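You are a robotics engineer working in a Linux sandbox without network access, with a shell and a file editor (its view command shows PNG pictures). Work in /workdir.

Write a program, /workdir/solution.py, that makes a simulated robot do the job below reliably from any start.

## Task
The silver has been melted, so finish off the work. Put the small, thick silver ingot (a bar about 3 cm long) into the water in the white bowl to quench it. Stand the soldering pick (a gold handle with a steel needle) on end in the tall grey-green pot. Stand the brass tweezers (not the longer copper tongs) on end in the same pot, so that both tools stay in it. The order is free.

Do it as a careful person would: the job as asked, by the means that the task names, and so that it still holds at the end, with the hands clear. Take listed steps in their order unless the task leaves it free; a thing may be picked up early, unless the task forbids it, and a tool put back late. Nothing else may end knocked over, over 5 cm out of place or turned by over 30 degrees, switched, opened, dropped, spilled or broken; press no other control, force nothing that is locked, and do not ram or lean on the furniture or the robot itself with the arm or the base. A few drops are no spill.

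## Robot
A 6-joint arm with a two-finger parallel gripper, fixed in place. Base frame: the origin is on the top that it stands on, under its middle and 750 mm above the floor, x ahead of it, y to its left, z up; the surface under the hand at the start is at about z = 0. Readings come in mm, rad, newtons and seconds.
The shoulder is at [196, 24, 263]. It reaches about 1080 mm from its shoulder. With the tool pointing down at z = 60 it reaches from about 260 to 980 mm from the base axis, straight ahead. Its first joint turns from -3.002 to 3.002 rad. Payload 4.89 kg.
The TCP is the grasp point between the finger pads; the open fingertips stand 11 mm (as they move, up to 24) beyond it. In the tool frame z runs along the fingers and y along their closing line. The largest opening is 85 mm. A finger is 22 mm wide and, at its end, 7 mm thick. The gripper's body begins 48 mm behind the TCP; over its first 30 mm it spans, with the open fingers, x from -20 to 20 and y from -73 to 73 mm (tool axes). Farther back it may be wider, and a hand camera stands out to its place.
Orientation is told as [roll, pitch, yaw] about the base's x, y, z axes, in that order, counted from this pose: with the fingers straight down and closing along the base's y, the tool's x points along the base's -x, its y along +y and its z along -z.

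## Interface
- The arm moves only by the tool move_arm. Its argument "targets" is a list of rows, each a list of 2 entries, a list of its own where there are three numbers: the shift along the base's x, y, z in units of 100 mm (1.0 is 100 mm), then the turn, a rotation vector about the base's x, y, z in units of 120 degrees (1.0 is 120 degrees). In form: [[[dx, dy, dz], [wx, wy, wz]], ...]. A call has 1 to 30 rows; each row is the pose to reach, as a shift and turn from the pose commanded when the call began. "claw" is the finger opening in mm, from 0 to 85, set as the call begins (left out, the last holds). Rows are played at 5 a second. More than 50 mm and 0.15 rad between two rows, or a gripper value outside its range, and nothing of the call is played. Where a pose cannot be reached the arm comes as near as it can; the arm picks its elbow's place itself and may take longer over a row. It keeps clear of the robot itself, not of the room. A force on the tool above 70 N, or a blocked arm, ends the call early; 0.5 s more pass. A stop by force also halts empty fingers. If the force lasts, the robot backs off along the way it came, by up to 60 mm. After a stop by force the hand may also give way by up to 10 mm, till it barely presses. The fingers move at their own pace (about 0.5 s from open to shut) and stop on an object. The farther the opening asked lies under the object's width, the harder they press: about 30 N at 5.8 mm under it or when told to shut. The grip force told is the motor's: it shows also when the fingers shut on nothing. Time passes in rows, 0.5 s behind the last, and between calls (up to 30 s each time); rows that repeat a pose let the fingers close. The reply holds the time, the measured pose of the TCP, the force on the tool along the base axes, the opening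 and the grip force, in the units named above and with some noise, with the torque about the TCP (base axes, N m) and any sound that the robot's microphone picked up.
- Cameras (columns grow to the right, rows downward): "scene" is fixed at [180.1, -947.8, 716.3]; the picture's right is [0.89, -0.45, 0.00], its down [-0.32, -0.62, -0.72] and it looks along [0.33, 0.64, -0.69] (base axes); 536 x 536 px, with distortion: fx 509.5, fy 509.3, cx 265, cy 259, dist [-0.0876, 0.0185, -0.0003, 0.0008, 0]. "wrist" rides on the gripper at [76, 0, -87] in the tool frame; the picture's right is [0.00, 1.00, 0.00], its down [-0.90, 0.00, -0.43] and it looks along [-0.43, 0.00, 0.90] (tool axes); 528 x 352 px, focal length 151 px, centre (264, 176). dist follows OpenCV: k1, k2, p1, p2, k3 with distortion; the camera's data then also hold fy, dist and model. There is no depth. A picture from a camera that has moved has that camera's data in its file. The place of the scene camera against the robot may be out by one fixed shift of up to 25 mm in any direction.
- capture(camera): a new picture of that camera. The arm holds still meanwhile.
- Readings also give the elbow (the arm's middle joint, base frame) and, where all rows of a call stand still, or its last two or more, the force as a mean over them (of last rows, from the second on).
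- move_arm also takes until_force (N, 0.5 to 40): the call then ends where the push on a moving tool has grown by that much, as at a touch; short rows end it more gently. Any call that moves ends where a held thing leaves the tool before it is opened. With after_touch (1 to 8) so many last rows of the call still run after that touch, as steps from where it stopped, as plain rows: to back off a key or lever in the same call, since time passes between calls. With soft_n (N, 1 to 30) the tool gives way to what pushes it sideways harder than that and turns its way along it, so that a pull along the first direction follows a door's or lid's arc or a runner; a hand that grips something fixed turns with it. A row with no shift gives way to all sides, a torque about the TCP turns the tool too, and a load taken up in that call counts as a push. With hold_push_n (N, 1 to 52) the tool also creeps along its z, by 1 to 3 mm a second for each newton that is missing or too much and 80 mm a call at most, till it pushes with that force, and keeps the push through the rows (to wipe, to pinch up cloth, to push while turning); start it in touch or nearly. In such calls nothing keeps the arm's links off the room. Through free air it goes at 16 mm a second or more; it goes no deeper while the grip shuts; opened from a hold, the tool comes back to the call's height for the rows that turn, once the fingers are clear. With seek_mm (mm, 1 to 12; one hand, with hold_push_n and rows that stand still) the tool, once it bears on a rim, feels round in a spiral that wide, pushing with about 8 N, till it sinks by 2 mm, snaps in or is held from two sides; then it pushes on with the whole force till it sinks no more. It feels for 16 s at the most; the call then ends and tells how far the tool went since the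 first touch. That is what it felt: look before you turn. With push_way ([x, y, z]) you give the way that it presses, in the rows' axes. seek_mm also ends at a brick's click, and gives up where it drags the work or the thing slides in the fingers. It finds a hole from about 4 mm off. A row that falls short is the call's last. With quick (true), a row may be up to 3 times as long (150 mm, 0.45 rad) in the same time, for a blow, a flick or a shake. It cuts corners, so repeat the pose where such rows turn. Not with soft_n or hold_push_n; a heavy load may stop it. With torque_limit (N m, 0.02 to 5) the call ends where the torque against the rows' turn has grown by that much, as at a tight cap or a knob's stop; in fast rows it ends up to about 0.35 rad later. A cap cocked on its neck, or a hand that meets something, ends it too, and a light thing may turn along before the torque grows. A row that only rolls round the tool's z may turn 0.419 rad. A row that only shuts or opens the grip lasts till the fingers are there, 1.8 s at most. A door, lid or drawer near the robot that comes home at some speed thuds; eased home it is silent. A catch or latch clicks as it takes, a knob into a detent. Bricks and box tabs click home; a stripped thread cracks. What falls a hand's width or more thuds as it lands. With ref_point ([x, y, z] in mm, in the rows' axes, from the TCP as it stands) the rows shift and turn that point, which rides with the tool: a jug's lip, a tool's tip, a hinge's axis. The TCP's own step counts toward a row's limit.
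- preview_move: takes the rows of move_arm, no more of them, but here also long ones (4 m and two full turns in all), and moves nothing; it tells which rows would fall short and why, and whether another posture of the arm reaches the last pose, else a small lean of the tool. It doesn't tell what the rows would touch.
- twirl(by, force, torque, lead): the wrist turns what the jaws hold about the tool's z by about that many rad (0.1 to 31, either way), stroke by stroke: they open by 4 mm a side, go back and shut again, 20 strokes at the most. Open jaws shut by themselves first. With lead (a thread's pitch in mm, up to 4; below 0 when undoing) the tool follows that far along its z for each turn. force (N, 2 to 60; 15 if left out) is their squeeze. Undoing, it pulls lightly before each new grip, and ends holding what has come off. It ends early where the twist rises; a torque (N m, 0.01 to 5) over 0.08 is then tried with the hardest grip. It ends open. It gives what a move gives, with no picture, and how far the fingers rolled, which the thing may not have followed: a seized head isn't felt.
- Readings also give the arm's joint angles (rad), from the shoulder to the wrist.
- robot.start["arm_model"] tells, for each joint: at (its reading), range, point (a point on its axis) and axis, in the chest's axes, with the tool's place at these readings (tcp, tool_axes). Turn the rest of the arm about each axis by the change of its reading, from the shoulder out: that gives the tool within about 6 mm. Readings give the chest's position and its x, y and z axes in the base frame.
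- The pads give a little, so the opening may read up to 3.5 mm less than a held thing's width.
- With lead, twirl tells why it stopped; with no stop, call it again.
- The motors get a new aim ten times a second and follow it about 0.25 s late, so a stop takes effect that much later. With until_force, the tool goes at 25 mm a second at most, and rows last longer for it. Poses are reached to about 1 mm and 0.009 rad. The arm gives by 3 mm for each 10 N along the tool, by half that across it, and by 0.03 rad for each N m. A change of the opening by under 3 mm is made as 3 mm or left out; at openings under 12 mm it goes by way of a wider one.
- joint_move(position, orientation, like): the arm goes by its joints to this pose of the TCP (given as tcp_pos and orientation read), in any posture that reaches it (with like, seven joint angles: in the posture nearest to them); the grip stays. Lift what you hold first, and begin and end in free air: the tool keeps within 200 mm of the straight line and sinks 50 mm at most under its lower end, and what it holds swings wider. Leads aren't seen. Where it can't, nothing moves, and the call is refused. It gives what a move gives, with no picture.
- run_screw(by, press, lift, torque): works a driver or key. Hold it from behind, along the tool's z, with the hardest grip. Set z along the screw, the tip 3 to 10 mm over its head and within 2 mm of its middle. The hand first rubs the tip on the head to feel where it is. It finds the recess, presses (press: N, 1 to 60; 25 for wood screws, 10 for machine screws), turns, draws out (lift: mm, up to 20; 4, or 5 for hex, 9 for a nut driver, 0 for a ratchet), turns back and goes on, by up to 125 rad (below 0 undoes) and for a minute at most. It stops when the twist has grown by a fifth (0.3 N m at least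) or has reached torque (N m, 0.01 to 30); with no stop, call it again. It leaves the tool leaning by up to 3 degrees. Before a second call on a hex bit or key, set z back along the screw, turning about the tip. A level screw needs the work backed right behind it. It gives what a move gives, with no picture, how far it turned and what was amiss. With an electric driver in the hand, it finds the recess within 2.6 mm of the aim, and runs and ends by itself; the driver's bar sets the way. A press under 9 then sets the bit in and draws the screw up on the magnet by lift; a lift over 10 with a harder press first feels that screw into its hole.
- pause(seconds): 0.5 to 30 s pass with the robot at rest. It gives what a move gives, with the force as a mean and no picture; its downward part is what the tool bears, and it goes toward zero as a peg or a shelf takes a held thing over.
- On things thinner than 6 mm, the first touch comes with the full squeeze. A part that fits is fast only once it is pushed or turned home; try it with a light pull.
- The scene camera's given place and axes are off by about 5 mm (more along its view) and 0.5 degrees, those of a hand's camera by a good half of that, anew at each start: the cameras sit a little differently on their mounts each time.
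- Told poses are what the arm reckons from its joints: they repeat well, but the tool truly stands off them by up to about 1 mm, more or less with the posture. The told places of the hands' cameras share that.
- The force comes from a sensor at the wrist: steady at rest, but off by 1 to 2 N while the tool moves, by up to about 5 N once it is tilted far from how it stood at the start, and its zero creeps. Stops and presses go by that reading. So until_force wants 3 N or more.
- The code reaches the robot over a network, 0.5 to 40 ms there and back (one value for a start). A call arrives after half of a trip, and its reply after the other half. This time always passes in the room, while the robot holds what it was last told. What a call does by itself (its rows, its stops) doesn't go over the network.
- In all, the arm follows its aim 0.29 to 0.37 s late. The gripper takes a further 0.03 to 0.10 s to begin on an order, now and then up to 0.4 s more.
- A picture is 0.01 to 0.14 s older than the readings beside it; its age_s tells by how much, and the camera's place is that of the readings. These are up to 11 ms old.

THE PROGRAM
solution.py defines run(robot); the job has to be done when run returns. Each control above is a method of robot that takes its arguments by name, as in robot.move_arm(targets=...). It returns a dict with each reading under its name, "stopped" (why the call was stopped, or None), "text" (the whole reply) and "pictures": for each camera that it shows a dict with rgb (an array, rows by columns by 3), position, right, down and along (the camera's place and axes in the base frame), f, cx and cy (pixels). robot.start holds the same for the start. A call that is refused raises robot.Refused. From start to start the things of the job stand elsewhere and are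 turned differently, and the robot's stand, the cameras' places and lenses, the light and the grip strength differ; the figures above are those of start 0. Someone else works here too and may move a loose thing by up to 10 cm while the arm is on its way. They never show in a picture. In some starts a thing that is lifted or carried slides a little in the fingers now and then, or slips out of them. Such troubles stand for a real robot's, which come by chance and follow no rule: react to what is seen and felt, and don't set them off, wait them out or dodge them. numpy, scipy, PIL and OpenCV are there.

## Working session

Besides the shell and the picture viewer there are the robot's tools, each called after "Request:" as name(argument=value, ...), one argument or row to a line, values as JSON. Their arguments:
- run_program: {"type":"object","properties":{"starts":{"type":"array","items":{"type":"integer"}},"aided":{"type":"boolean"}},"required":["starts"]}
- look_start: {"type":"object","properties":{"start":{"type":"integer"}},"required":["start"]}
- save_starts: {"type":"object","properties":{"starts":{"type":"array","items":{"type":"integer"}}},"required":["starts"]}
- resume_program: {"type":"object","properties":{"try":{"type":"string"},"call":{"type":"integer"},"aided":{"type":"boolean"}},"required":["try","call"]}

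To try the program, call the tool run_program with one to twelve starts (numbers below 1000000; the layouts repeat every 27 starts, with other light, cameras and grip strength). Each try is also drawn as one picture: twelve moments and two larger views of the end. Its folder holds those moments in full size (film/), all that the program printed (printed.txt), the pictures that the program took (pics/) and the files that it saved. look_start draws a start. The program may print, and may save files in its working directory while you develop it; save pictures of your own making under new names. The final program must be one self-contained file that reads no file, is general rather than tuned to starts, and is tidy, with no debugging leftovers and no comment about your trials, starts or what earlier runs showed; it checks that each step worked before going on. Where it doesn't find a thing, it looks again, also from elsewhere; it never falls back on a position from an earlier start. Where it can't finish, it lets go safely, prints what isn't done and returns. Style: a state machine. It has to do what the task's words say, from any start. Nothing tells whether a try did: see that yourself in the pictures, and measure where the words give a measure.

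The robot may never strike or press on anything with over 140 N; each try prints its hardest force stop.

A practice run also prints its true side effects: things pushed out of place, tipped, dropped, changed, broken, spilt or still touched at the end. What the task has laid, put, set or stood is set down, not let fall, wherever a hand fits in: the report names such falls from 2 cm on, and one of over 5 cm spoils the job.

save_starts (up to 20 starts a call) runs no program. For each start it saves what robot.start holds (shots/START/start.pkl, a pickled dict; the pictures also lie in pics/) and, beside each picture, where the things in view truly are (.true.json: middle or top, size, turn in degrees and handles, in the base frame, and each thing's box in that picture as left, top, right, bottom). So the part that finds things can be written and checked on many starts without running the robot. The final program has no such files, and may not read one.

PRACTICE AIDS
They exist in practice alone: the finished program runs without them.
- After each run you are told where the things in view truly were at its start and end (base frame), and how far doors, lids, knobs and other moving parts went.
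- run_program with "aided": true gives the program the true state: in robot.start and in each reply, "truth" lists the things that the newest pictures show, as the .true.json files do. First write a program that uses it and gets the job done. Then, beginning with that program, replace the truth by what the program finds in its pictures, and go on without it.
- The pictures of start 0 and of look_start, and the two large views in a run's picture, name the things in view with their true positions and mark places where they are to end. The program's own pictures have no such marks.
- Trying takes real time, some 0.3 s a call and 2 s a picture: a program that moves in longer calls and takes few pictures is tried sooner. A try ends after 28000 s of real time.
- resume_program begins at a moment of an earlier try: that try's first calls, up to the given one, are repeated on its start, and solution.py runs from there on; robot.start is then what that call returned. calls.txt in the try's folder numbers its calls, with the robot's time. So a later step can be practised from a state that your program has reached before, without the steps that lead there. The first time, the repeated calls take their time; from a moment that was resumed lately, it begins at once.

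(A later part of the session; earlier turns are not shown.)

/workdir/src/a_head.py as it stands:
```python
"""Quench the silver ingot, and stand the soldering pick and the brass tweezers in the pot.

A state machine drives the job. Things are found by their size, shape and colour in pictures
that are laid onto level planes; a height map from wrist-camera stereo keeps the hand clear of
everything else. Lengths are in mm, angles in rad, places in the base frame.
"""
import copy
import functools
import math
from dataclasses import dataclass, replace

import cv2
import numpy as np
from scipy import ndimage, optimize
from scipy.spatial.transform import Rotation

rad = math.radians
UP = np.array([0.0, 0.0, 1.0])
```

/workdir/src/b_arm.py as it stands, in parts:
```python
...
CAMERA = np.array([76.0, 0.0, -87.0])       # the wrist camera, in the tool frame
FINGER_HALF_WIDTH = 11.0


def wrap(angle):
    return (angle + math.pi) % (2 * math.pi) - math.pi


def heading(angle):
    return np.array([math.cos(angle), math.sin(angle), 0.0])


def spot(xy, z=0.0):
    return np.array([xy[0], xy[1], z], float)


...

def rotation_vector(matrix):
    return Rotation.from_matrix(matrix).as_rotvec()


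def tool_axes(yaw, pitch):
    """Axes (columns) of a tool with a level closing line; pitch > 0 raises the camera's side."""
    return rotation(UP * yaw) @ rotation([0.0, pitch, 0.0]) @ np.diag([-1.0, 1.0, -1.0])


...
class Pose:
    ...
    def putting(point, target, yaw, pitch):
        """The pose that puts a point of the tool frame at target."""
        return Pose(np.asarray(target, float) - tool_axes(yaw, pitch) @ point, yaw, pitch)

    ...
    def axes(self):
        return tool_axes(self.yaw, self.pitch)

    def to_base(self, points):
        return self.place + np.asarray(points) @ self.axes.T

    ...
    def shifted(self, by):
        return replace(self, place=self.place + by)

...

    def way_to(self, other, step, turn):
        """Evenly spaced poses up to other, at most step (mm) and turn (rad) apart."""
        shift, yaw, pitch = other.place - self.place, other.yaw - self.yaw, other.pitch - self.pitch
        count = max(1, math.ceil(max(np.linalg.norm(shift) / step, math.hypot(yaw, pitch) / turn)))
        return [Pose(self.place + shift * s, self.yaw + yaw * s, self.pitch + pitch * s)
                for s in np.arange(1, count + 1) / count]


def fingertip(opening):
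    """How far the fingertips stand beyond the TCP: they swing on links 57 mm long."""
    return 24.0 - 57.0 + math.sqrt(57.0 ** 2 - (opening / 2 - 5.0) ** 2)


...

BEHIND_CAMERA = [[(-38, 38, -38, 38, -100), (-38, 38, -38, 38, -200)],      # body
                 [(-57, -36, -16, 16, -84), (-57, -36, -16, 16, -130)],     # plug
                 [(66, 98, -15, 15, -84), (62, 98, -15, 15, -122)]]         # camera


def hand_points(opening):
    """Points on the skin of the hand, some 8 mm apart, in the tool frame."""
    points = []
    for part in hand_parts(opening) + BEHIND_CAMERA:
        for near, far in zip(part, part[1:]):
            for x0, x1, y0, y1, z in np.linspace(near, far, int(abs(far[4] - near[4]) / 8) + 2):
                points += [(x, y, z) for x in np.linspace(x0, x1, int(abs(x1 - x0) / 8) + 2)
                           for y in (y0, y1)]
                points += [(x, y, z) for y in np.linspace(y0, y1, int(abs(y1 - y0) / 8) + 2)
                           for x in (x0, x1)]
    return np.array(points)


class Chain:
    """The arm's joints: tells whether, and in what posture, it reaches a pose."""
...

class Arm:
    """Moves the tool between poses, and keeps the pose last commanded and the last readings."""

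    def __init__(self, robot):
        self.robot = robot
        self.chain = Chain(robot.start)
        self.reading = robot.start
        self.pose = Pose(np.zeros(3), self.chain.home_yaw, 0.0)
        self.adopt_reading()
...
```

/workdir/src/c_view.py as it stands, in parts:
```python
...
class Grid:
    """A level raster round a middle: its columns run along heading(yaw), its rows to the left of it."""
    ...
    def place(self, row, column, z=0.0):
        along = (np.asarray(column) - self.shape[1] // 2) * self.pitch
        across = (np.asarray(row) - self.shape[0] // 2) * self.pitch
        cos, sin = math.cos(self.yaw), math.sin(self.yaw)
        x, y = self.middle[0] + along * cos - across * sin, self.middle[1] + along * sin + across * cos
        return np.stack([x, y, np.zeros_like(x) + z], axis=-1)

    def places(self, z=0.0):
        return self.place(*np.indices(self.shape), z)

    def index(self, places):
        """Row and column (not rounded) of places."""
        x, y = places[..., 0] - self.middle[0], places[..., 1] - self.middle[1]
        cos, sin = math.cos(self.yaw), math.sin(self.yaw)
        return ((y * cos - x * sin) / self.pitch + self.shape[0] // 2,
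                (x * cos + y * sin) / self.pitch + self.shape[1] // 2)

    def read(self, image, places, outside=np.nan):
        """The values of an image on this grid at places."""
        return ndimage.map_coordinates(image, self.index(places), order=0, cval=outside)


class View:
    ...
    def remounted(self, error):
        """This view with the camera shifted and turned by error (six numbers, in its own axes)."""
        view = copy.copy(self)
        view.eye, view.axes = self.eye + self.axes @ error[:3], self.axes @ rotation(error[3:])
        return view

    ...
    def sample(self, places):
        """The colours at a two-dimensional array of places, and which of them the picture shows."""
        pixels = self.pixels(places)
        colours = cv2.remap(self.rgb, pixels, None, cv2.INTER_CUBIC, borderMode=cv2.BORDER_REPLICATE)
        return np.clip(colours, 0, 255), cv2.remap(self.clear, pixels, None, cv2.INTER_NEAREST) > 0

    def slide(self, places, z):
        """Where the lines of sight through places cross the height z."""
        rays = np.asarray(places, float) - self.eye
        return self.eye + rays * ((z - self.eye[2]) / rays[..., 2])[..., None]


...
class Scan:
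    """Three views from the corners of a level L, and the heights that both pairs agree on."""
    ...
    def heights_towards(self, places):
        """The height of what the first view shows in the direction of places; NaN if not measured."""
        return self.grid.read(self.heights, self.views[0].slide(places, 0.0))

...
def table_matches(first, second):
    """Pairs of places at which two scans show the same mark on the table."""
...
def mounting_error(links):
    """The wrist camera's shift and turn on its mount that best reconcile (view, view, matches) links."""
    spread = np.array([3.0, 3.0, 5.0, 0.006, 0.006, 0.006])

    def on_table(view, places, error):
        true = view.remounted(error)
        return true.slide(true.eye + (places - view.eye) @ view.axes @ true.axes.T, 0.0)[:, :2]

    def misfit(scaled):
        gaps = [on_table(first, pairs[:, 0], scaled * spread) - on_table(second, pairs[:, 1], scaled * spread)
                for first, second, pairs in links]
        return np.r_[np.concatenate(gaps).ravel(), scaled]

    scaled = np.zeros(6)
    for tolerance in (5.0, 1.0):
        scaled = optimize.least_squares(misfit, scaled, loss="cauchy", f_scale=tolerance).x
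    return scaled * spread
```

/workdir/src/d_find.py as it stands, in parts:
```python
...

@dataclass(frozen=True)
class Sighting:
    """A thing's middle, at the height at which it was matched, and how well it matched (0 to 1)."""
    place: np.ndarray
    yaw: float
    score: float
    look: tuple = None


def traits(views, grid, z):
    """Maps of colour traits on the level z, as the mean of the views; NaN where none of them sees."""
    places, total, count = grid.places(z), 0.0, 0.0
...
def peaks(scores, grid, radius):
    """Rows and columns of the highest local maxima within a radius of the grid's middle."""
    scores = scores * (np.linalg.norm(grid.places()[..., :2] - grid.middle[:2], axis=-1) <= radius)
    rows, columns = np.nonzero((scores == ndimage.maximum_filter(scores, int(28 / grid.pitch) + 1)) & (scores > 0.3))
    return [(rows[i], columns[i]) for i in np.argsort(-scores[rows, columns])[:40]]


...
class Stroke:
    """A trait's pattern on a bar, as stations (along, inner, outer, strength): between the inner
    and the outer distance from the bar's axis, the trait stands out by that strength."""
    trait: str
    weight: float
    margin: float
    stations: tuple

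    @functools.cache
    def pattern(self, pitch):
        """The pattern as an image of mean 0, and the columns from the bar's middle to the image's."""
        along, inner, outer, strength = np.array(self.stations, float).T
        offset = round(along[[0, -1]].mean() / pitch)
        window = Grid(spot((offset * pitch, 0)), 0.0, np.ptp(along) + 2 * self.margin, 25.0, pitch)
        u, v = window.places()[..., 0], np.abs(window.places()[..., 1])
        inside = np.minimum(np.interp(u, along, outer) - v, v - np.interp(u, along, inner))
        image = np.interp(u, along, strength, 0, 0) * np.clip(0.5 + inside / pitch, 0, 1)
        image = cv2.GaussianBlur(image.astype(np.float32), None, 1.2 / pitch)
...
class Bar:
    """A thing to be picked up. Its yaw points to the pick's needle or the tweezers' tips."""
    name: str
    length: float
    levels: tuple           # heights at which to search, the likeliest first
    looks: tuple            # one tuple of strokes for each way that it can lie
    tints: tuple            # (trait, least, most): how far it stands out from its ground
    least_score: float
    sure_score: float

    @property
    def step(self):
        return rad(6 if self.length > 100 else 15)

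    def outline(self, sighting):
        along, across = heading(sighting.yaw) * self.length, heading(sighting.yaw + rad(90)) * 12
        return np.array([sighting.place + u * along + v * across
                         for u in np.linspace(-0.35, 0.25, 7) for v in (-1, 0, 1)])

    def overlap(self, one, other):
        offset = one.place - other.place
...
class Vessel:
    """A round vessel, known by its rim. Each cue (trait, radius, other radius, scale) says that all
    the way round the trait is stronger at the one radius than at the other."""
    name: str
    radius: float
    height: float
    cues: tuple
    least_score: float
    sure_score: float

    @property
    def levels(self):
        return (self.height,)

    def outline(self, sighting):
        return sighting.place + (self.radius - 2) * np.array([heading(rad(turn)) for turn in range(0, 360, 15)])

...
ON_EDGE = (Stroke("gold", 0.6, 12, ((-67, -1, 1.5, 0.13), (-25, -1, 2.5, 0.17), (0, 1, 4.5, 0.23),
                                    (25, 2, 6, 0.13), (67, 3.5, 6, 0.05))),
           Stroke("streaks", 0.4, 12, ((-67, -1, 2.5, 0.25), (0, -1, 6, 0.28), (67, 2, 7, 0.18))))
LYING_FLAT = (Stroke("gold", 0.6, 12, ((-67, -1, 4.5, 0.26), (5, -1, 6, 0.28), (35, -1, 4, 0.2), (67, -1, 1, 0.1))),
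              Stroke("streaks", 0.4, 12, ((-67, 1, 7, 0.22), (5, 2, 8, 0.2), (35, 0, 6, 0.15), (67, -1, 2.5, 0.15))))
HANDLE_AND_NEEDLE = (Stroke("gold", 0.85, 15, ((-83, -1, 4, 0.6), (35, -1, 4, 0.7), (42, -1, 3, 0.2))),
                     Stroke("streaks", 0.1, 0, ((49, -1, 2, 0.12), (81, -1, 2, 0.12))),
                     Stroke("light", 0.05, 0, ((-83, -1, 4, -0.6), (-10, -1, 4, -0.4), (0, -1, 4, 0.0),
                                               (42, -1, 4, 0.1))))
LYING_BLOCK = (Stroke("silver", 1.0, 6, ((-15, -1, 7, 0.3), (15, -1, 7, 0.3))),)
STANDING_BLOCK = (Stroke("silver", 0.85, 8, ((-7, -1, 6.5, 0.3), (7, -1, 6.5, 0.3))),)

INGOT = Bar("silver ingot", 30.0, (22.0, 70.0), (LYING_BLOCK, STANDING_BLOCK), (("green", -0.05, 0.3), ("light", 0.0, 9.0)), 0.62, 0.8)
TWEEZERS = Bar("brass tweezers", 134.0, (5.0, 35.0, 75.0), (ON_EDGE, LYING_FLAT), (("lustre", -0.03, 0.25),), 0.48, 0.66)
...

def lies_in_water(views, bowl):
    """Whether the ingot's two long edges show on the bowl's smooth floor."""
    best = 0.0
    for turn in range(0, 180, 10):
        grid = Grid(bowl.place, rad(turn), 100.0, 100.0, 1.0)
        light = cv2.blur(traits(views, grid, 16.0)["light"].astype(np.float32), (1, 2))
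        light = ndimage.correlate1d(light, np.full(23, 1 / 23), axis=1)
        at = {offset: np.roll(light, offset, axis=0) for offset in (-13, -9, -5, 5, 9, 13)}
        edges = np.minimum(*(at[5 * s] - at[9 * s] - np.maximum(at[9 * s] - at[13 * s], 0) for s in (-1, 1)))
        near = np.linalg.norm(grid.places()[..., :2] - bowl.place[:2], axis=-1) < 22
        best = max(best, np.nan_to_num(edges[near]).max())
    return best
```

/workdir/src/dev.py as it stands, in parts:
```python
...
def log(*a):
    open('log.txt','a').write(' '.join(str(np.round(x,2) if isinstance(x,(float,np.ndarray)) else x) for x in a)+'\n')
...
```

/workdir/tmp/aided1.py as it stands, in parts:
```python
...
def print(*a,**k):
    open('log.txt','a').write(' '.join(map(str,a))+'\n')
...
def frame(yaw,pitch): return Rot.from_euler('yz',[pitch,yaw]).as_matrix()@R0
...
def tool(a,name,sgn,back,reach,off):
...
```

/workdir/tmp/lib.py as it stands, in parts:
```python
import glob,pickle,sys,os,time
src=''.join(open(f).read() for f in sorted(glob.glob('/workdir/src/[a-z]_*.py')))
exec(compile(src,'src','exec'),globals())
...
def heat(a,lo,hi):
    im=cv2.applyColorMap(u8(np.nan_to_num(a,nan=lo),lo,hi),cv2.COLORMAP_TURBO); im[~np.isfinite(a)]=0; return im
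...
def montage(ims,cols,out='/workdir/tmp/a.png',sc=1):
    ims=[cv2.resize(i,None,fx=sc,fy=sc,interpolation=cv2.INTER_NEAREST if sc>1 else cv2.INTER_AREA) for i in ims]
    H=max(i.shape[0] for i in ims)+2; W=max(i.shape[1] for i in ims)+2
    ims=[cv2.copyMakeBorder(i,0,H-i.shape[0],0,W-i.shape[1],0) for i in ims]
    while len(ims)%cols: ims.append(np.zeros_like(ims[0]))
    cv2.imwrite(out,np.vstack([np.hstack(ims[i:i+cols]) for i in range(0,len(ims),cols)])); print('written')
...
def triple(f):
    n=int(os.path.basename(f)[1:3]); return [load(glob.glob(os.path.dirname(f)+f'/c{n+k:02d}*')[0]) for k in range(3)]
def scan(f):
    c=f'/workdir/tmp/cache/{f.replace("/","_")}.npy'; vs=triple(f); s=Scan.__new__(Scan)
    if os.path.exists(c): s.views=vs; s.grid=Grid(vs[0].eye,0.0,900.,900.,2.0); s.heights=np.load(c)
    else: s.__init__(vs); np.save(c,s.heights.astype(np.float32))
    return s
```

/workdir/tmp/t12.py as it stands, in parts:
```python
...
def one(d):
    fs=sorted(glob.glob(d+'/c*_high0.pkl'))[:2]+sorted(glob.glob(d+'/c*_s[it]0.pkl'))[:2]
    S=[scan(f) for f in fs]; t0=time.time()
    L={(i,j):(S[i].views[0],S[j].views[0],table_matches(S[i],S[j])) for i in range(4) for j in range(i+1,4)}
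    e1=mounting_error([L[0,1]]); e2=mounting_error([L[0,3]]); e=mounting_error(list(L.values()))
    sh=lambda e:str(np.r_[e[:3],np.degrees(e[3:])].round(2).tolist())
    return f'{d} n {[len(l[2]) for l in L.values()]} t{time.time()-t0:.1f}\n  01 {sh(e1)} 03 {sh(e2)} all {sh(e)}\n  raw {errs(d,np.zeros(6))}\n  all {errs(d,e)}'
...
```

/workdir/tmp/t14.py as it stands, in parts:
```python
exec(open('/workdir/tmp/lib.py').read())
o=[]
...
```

```bash
cd /workdir; python3 - <<'E'
s=open('src/d_find.py').read()
s=s[:s.index('def lies_in_water')]
s+='''def lies_in_water(views, bowl):
    """Whether the ingot's two long edges show on the bowl's smooth floor."""
    for turn in range(0, 180, 10):
        grid = Grid(bowl.place, rad(turn), 100.0, 100.0, 1.0)
        light = ndimage.correlate1d(traits(views, grid, 16.0)["light"], np.full(23, 1 / 23), axis=1)
        at = {offset: np.roll(light, offset, axis=0) for offset in (-13, -9, -5, 5, 9, 13)}
        edges = np.minimum(*(at[5 * s] - at[9 * s] - np.maximum(at[9 * s] - at[13 * s], 0) for s in (-1, 1)))
        if np.any(edges[grid.distances(bowl.place) < 22] > 0.08):
            return True
    return False


def circle(radius, count):
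    return radius * np.array([heading(2 * math.pi * i / count) for i in range(count)])


def stands_in_pot(views, pot, tool):
    """Points along a tool that leans from the pot's floor over its rim; None if no such band shows."""
    feet = spot(pot.place, POT.floor) + np.vstack([circle(r, n) for r, n in ((0, 1), (8, 8), (15, 14), (21, 20))])
    rims = pot.place + circle(21, 48)
    feet, rims = np.repeat(feet, len(rims), axis=0), np.tile(rims, (len(feet), 1))
    ways = (rims - feet) / np.linalg.norm(rims - feet, axis=1, keepdims=True)
    lines = feet[:, None] + ways[:, None] * np.linspace(tool.shaft - 60, tool.shaft, 16)[:, None]
    total, count = 0.0, 0
    for view in views:
        aside = np.cross(ways[:, None], lines - view.eye)
        aside *= 8 / np.linalg.norm(aside, axis=-1, keepdims=True)
        colours, seen = zip(*(view.sample(lines + side * aside) for side in (0, 1, -1)))
        red, green, blue = np.moveaxis(np.log(np.array(colours) + 10.0), -1, 0)
        middle, left, right = red - blue
        ridge = middle - (left + right) / 2 - 0.3 * np.abs(left - right)
        in_mouth = np.linalg.norm(view.slide(lines, POT.height) - pot.place, axis=-1) < 24
        seen = np.all(seen, axis=0) & (in_mouth | (lines[..., 2] > POT.height))
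        total = total + np.sum(np.clip(ridge / tool.glow, -1, 1) * seen, axis=1)
        count = count + seen.sum(axis=1)
    scores = total / np.maximum(count, 10 * len(views))
    best = np.argmax(scores)
    return feet[best] + ways[best] * np.arange(0, tool.length, 4.0)[:, None] if scores[best] > 0.52 else None
'''
# things: richer descriptions
s=s.replace('''    least_score: float
    sure_score: float

    @property
    def step(self):''','''    least_score: float
    sure_score: float
    widths: tuple           # (least, most) that the shut fingers read on it

    @property
    def step(self):''')
s=s.replace('''@dataclass(frozen=True)
class Vessel:''','''@dataclass(frozen=True)
class Tool(Bar):
    """A bar that is to stand in the pot, with its heavier or its pointed end down."""
    foot_side: int          # 1 if the end that its yaw points to goes down, else -1
    reaches: tuple          # distances from the foot at which it can be held to stand it up
    shaft: float            # length of its gold part
    glow: float             # how much more golden than its background that part looks


@dataclass(frozen=True)
class Vessel:''')
s=s.replace('''    height: float
    cues: tuple''','''    height: float
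    floor: float
    cues: tuple''')
a=s.index('INGOT = Bar('); b=s.index('def lies_in_water')
s=s[:a]+'''INGOT = Bar("silver ingot", length=30.0, levels=(22.0, 70.0), looks=(LYING_BLOCK, STANDING_BLOCK),
            tints=(("green", -0.05, 0.3), ("light", 0.0, 9.0)), least_score=0.62, sure_score=0.8, widths=(9.0, 17.0))
TWEEZERS = Tool("brass tweezers", length=134.0, levels=(5.0, 35.0, 75.0), looks=(ON_EDGE, LYING_FLAT),
                tints=(("lustre", -0.03, 0.25),), least_score=0.48, sure_score=0.66, widths=(0.8, 12.0),
                foot_side=1, reaches=(114.0, 106.0, 121.0), shaft=128.0, glow=0.25)
PICK = Tool("soldering pick", length=166.0, levels=(4.0, 35.0, 75.0), looks=(HANDLE_AND_NEEDLE,),
            tints=(("lustre", 0.23, 9.0),), least_score=0.55, sure_score=0.7, widths=(5.0, 9.5),
            foot_side=-1, reaches=(105.0, 99.0, 110.0), shaft=116.0, glow=0.9)
POT = Vessel("grey-green pot", radius=29.0, height=85.0, floor=4.0, least_score=0.5, sure_score=0.6,
             cues=(("light", 27, 21, 0.3), ("green", 17, 36, 0.08), ("green", 26, 34, 0.05)))
BOWL = Vessel("white bowl", radius=52.0, height=46.0, floor=5.0, least_score=0.42, sure_score=0.55,
              cues=(("light", 49, 55, 0.15), ("light", 48, 35, 0.2), ("green", 44, 58, 0.04)))


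'''+s[b:]
s=s.replace('''    scores = scores * (np.linalg.norm(grid.places()[..., :2] - grid.middle[:2], axis=-1) <= radius)''','''    scores = scores * (grid.distances(grid.middle) <= radius)''')
c='''def circle(radius, count):
    return radius * np.array([heading(2 * math.pi * i / count) for i in range(count)])


'''
s=s.replace(c,'')
s=s.replace('''sighting.place + (self.radius - 2) * np.array([heading(rad(turn)) for turn in range(0, 360, 15)])''','''sighting.place + circle(self.radius - 2, 24)''')
open('src/d_find.py','w').write(s)

s=open('src/c_view.py').read()
s=s.replace('''    def index(self, places):''','''    def distances(self, place):
        return np.linalg.norm(self.places()[..., :2] - place[:2], axis=-1)

    def index(self, places):''')
s=s.replace('''        scaled = optimize.least_squares(misfit, scaled, loss="cauchy", f_scale=tolerance).x''','''        scaled = optimize.least_squares(misfit, scaled, bounds=(-4, 4), loss="cauchy", f_scale=tolerance).x''')
open('src/c_view.py','w').write(s)

s=open('src/b_arm.py').read()
s=s.replace('def spot(xy',c+'def spot(xy')
s=s.replace('FINGER_HALF_WIDTH = 11.0\n','')
s=s.replace('''def hand_points(opening):''','''@functools.cache
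def hand_points(opening):''')
s=s.replace('''                 [(66, 98, -15, 15, -84), (62, 98, -15, 15, -122)]]         # camera''','''                 [(66, 98, -15, 15, -84), (62, 98, -15, 15, -122)],         # camera
                 [(-60, 60, -60, 60, -200), (-60, 60, -60, 60, -280)]]      # wrist''').replace('BEHIND_CAMERA','HAND_BACK')
s=s[:s.index('class Arm:')]+'''class Setback(Exception):
    """A step didn't come off as planned."""


class Slipped(Setback):
    """The held thing has left the fingers."""


class Arm:
    """Moves the tool between poses, and keeps the last readings."""

    def __init__(self, robot):
        self.robot = robot
        self.chain = Chain(robot.start)
        self.pose = Pose(np.zeros(3), self.chain.home_yaw, 0.0)
        self.adopt(robot.start)

    def adopt(self, reading):
        self.opening = reading["opening"]
        self.axes = Rotation.from_euler("xyz", reading["orientation"]).as_matrix() @ tool_axes(0.0, 0.0)
        yaw = self.pose.yaw + wrap(math.atan2(-self.axes[0, 1], self.axes[1, 1]) - self.pose.yaw)
        self.pose = Pose(np.array(reading["tcp_pos"], float), yaw, math.atan2(self.axes[2, 0], -self.axes[2, 2]))

    def play(self, poses, **options):
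        """Runs through the poses and comes to rest. Returns why it stopped early, or None."""
        for first in range(0, len(poses), 24):
            part = poses[first:first + 24]
            rows = [[((pose.place - self.pose.place) / 100).tolist(),
                     (Rotation.from_matrix(pose.axes @ self.axes.T).as_rotvec() / rad(120)).tolist()]
                    for pose in part + part[-1:]]
            try:
                reading = self.robot.move_arm(targets=rows, **options)
            except self.robot.Refused as refusal:
                raise Setback(f"a move was refused: {refusal}") from refusal
            self.adopt(reading)
            if "left the tool" in (reading["stopped"] or ""):
                raise Slipped("it slipped out of the fingers")
            if "out of reach" in reading["text"]:
                raise Setback("a pose was out of reach")
            if reading["stopped"]:
                return reading["stopped"]
        return None

    def move(self, goal, step=40.0, **options):
        stopped = self.play(self.pose.way_to(goal, step), **options)
        if stopped:
            raise Setback(stopped)

    def feel(self, near, far):
        """Goes slowly to near and creeps on to far. Returns whether the tool touched something."""
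        return bool(self.play(self.pose.way_to(near, 10.0), until_force=4.0)
                    or self.play(near.way_to(far, 2.0), until_force=3.5))

    def grip(self, opening):
        """Sets the fingers, and waits for them."""
        self.play([self.pose] * 4, claw=opening)
'''
s=s.replace('def way_to(self, other, step, turn):','def way_to(self, other, step, turn=0.13):')
s=s.replace('''def rotation_vector(matrix):
    return Rotation.from_matrix(matrix).as_rotvec()


''','')
open('src/b_arm.py','w').write(s)
s=open('src/a_head.py').read()
s=s.replace('import functools\n','import enum\nimport functools\nimport itertools\n').replace('from scipy.spatial.transform','from scipy.spatial import KDTree\nfrom scipy.spatial.transform')
open('src/a_head.py','w').write(s)
E
cat > src/e_plan.py <<'E'


# ---------------------------------------------------------------- the room, and ways through it

AMPLE = 30.0        # a clearance beyond which more doesn't count
LEAN = rad(12)      # how far a tool leans when it is let go in the pot


class Room:
    """The heights of what stands on the table, gathered from the scans; NaN where unknown."""

    def __init__(self):
        self.grid = Grid(np.zeros(3), 0.0, 3000.0, 3000.0, 4.0)
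        self.heights = np.full(self.grid.shape, np.nan)

    def add(self, scan):
        """Forgets what the scan sees through, and takes in what it measured."""
        rows, columns = np.nonzero(self.heights > 10)
        tops = self.grid.place(rows, columns, self.heights[rows, columns] - 4)
        gone = scan.heights_towards(tops) < tops[:, 2] - np.clip(0.5 * tops[:, 2], 5, 15)
        self.heights[rows[gone], columns[gone]] = np.nan
        points = scan.points()
        points = points[np.linalg.norm((points - scan.grid.middle)[:, :2], axis=1) < 380]
        np.fmax.at(self.heights, tuple(np.round(self.grid.index(points)).astype(int)), points[:, 2])

    def solids(self, floor, vessels):
        """Points that fill whatever stands higher than floor. Vessels are given their true shapes."""
        heights = np.nan_to_num(self.heights)
        for vessel, sighting in vessels:
            radii = self.grid.distances(sighting.place)
            heights[radii < vessel.radius + 10] = 0.0
            heights[(radii < vessel.radius) & (radii > vessel.radius - 8)] = vessel.height
        rows, columns = np.nonzero(heights > floor)
        tops = self.grid.place(rows, columns, heights[rows, columns])
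        return np.vstack([tops[tops[:, 2] - depth > floor - 10] - UP * depth for depth in range(0, 240, 6)])

    def free_spots(self, near):
        """Places with bare table all round, the roomiest and nearest first."""
        bare = ndimage.median_filter(np.abs(self.heights) < 10, 3)
        room = ndimage.distance_transform_edt(bare) * self.grid.pitch
        merit = np.minimum(room, 110.0) - 0.15 * self.grid.distances(near)
        rows, columns = np.nonzero((room > 50) & (merit == ndimage.maximum_filter(merit, 11)))
        return [self.grid.place(rows[i], columns[i]) for i in np.argsort(-merit[rows, columns])[:6]]


class Obstacles:
    def __init__(self, points):
        self.tree = KDTree(points)

    def clearance(self, poses, body):
        """The least distance of a body (points in the tool frame) from anything, over the poses."""
        points = np.vstack([pose.to_base(body) for pose in poses])
        return min(AMPLE, self.tree.query(points, distance_upper_bound=AMPLE)[0].min())


def crowding(clearance):
    """The cost of coming so near to something."""
    return (max(0.0, 22.0 - clearance) / 10.0) ** 2


@dataclass(frozen=True)
class Grasp:
    """A way to take a bar: where along it, the hand's yaw against it, and how the hand leans."""
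    along: float
    turn: float
    pitch: float
    opening: float
    cost: float
    crosswise: bool = False     # the ingot is taken by its ends
    to_shift: bool = False      # the tool can't be stood up from this hold, only laid elsewhere

    def pose(self, sighting, z):
        """The pose with the lowest corner of the fingertips at the height z."""
        tip = fingertip(self.opening)
        pad = np.array([-11.0 * np.clip(self.pitch / rad(25), -1, 1), 0.0, tip])
        pose = Pose.putting(pad, sighting.place + self.along * heading(sighting.yaw),
                            sighting.yaw + self.turn, self.pitch)
        return pose.shifted(UP * (z - pose.to_base([(-11, 0, tip), (11, 0, tip)])[:, 2].min()))


def grasps(thing):
    if thing is INGOT:
        return [Grasp(0.0, rad(turn), rad(pitch), 44.0 if turn % 180 else 26.0,
                      1.5 * bool(turn % 180) + 0.7 * bool(pitch), crosswise=bool(turn % 180))
                for turn in (0, 90, 180, 270) for pitch in (0, 15, -15)]
    turn = math.pi if thing.foot_side > 0 else 0.0
    leaning = [Grasp(thing.foot_side * (thing.length / 2 - reach), turn, rad(pitch), 20.0,
                     abs(pitch - 35) / 30 + 0.4 * bool(number))
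               for number, reach in enumerate(thing.reaches) for pitch in (35, 25, 45, 18)]
    upright = [Grasp(along, rad(turn), rad(pitch), 20.0, 3.0 + abs(along + 20) / 60 + abs(pitch) / 60, to_shift=True)
               for along in (-60, -40, -20, 0, 20) for turn in (0, 180) for pitch in (0, 20, 40)]
    return leaning + upright


@dataclass(frozen=True)
class Hold:
    """A thing in the fingers: its axis from the foot to the other end, in the tool frame."""
    thing: Bar
    grasp: Grasp
    width: float
    axis: np.ndarray

    @property
    def foot(self):
        return self.axis[0]

    @property
    def slope(self):
        """The hand's pitch at which the thing is level."""
        run = self.axis[0] - self.axis[-1]
        return math.atan2(run[2], run[0])


@dataclass(frozen=True)
class Placing:
    """A way to set the held thing into its vessel: the hand's bearing, and the foot's offset from the middle."""
    yaw: float
    pitch: float
    offset: np.ndarray
    cost: float

    def pose(self, hold, vessel, z):
        """The pose with the thing's foot at the height z."""
        return Pose.putting(hold.foot, spot(vessel.place + self.offset, z), self.yaw, self.pitch)


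def placings(hold, yaw):
    """Ways into the vessel; those that turn the hand least from yaw are the cheapest."""
    turns = [rad(turn) for turn in range(-180, 180, 15)]
    if hold.thing is INGOT:
        return [Placing(yaw + turn, rad(pitch), np.zeros(3), 0.2 * abs(turn) + bool(pitch))
                for turn in turns for pitch in (0, 12, -12)]
    return [Placing(yaw + turn, hold.slope - rad(90) + LEAN,
                    -6.0 * heading(yaw + turn) + aside * heading(yaw + turn + rad(90)), 0.2 * abs(turn))
            for turn in turns for aside in ((8.0,) if hold.thing is TWEEZERS else (-11.0, 11.0))]
E
python3 - <<'E'
exec(open('/workdir/tmp/lib.py').read())
ims=[]
for d in sorted(glob.glob('/workdir/runs/008*'))[:6]:
    os.chdir('/workdir'); d=d[9:]
    fs=sorted(glob.glob(d+'/c*_high0.pkl'))[:2]+sorted(glob.glob(d+'/c*_s[it]0.pkl'))[:2]
    S=[scan(f) for f in fs]
    e=mounting_error([(S[i].views[0],S[j].views[0],table_matches(S[i],S[j])) for i in range(4) for j in range(i+1,4)])
    R=Room(); t0=time.time()
    for f in fs: R.add(Scan([v.remounted(e) for v in triple(f)]))
    g=Grid(spot((430,-450)),0,900,700,2.0); im=heat(R.grid.read(R.heights,g.places()),-10,170)
    t1=time.time(); O=Obstacles(R.solids(14,[])); t2=time.time(); F=R.free_spots(spot((350,-500)))
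    for p in F: cv2.circle(im,tuple(int(x) for x in g.index(p)[::-1]),4,(255,255,255),1)
    print(t1-t0,t2-t1,time.time()-t2,O.tree.n,len(hand_points(20.)))
    ims.append(im[::-1].copy())
montage(ims,3)
E
```

```text
1.9594242572784424 0.018138408660888672 0.16315627098083496 37275 2884
1.918785810470581 0.01664900779724121 0.12121844291687012 33712 2884
1.8433704376220703 0.015621423721313477 0.09403443336486816 30231 2884
1.899120807647705 0.01572871208190918 0.10655522346496582 31900 2884
1.9589707851409912 0.019679546356201172 0.08347964286804199 43500 2884
2.013423442840576 0.021622896194458008 0.10220885276794434 45785 2884
written
```

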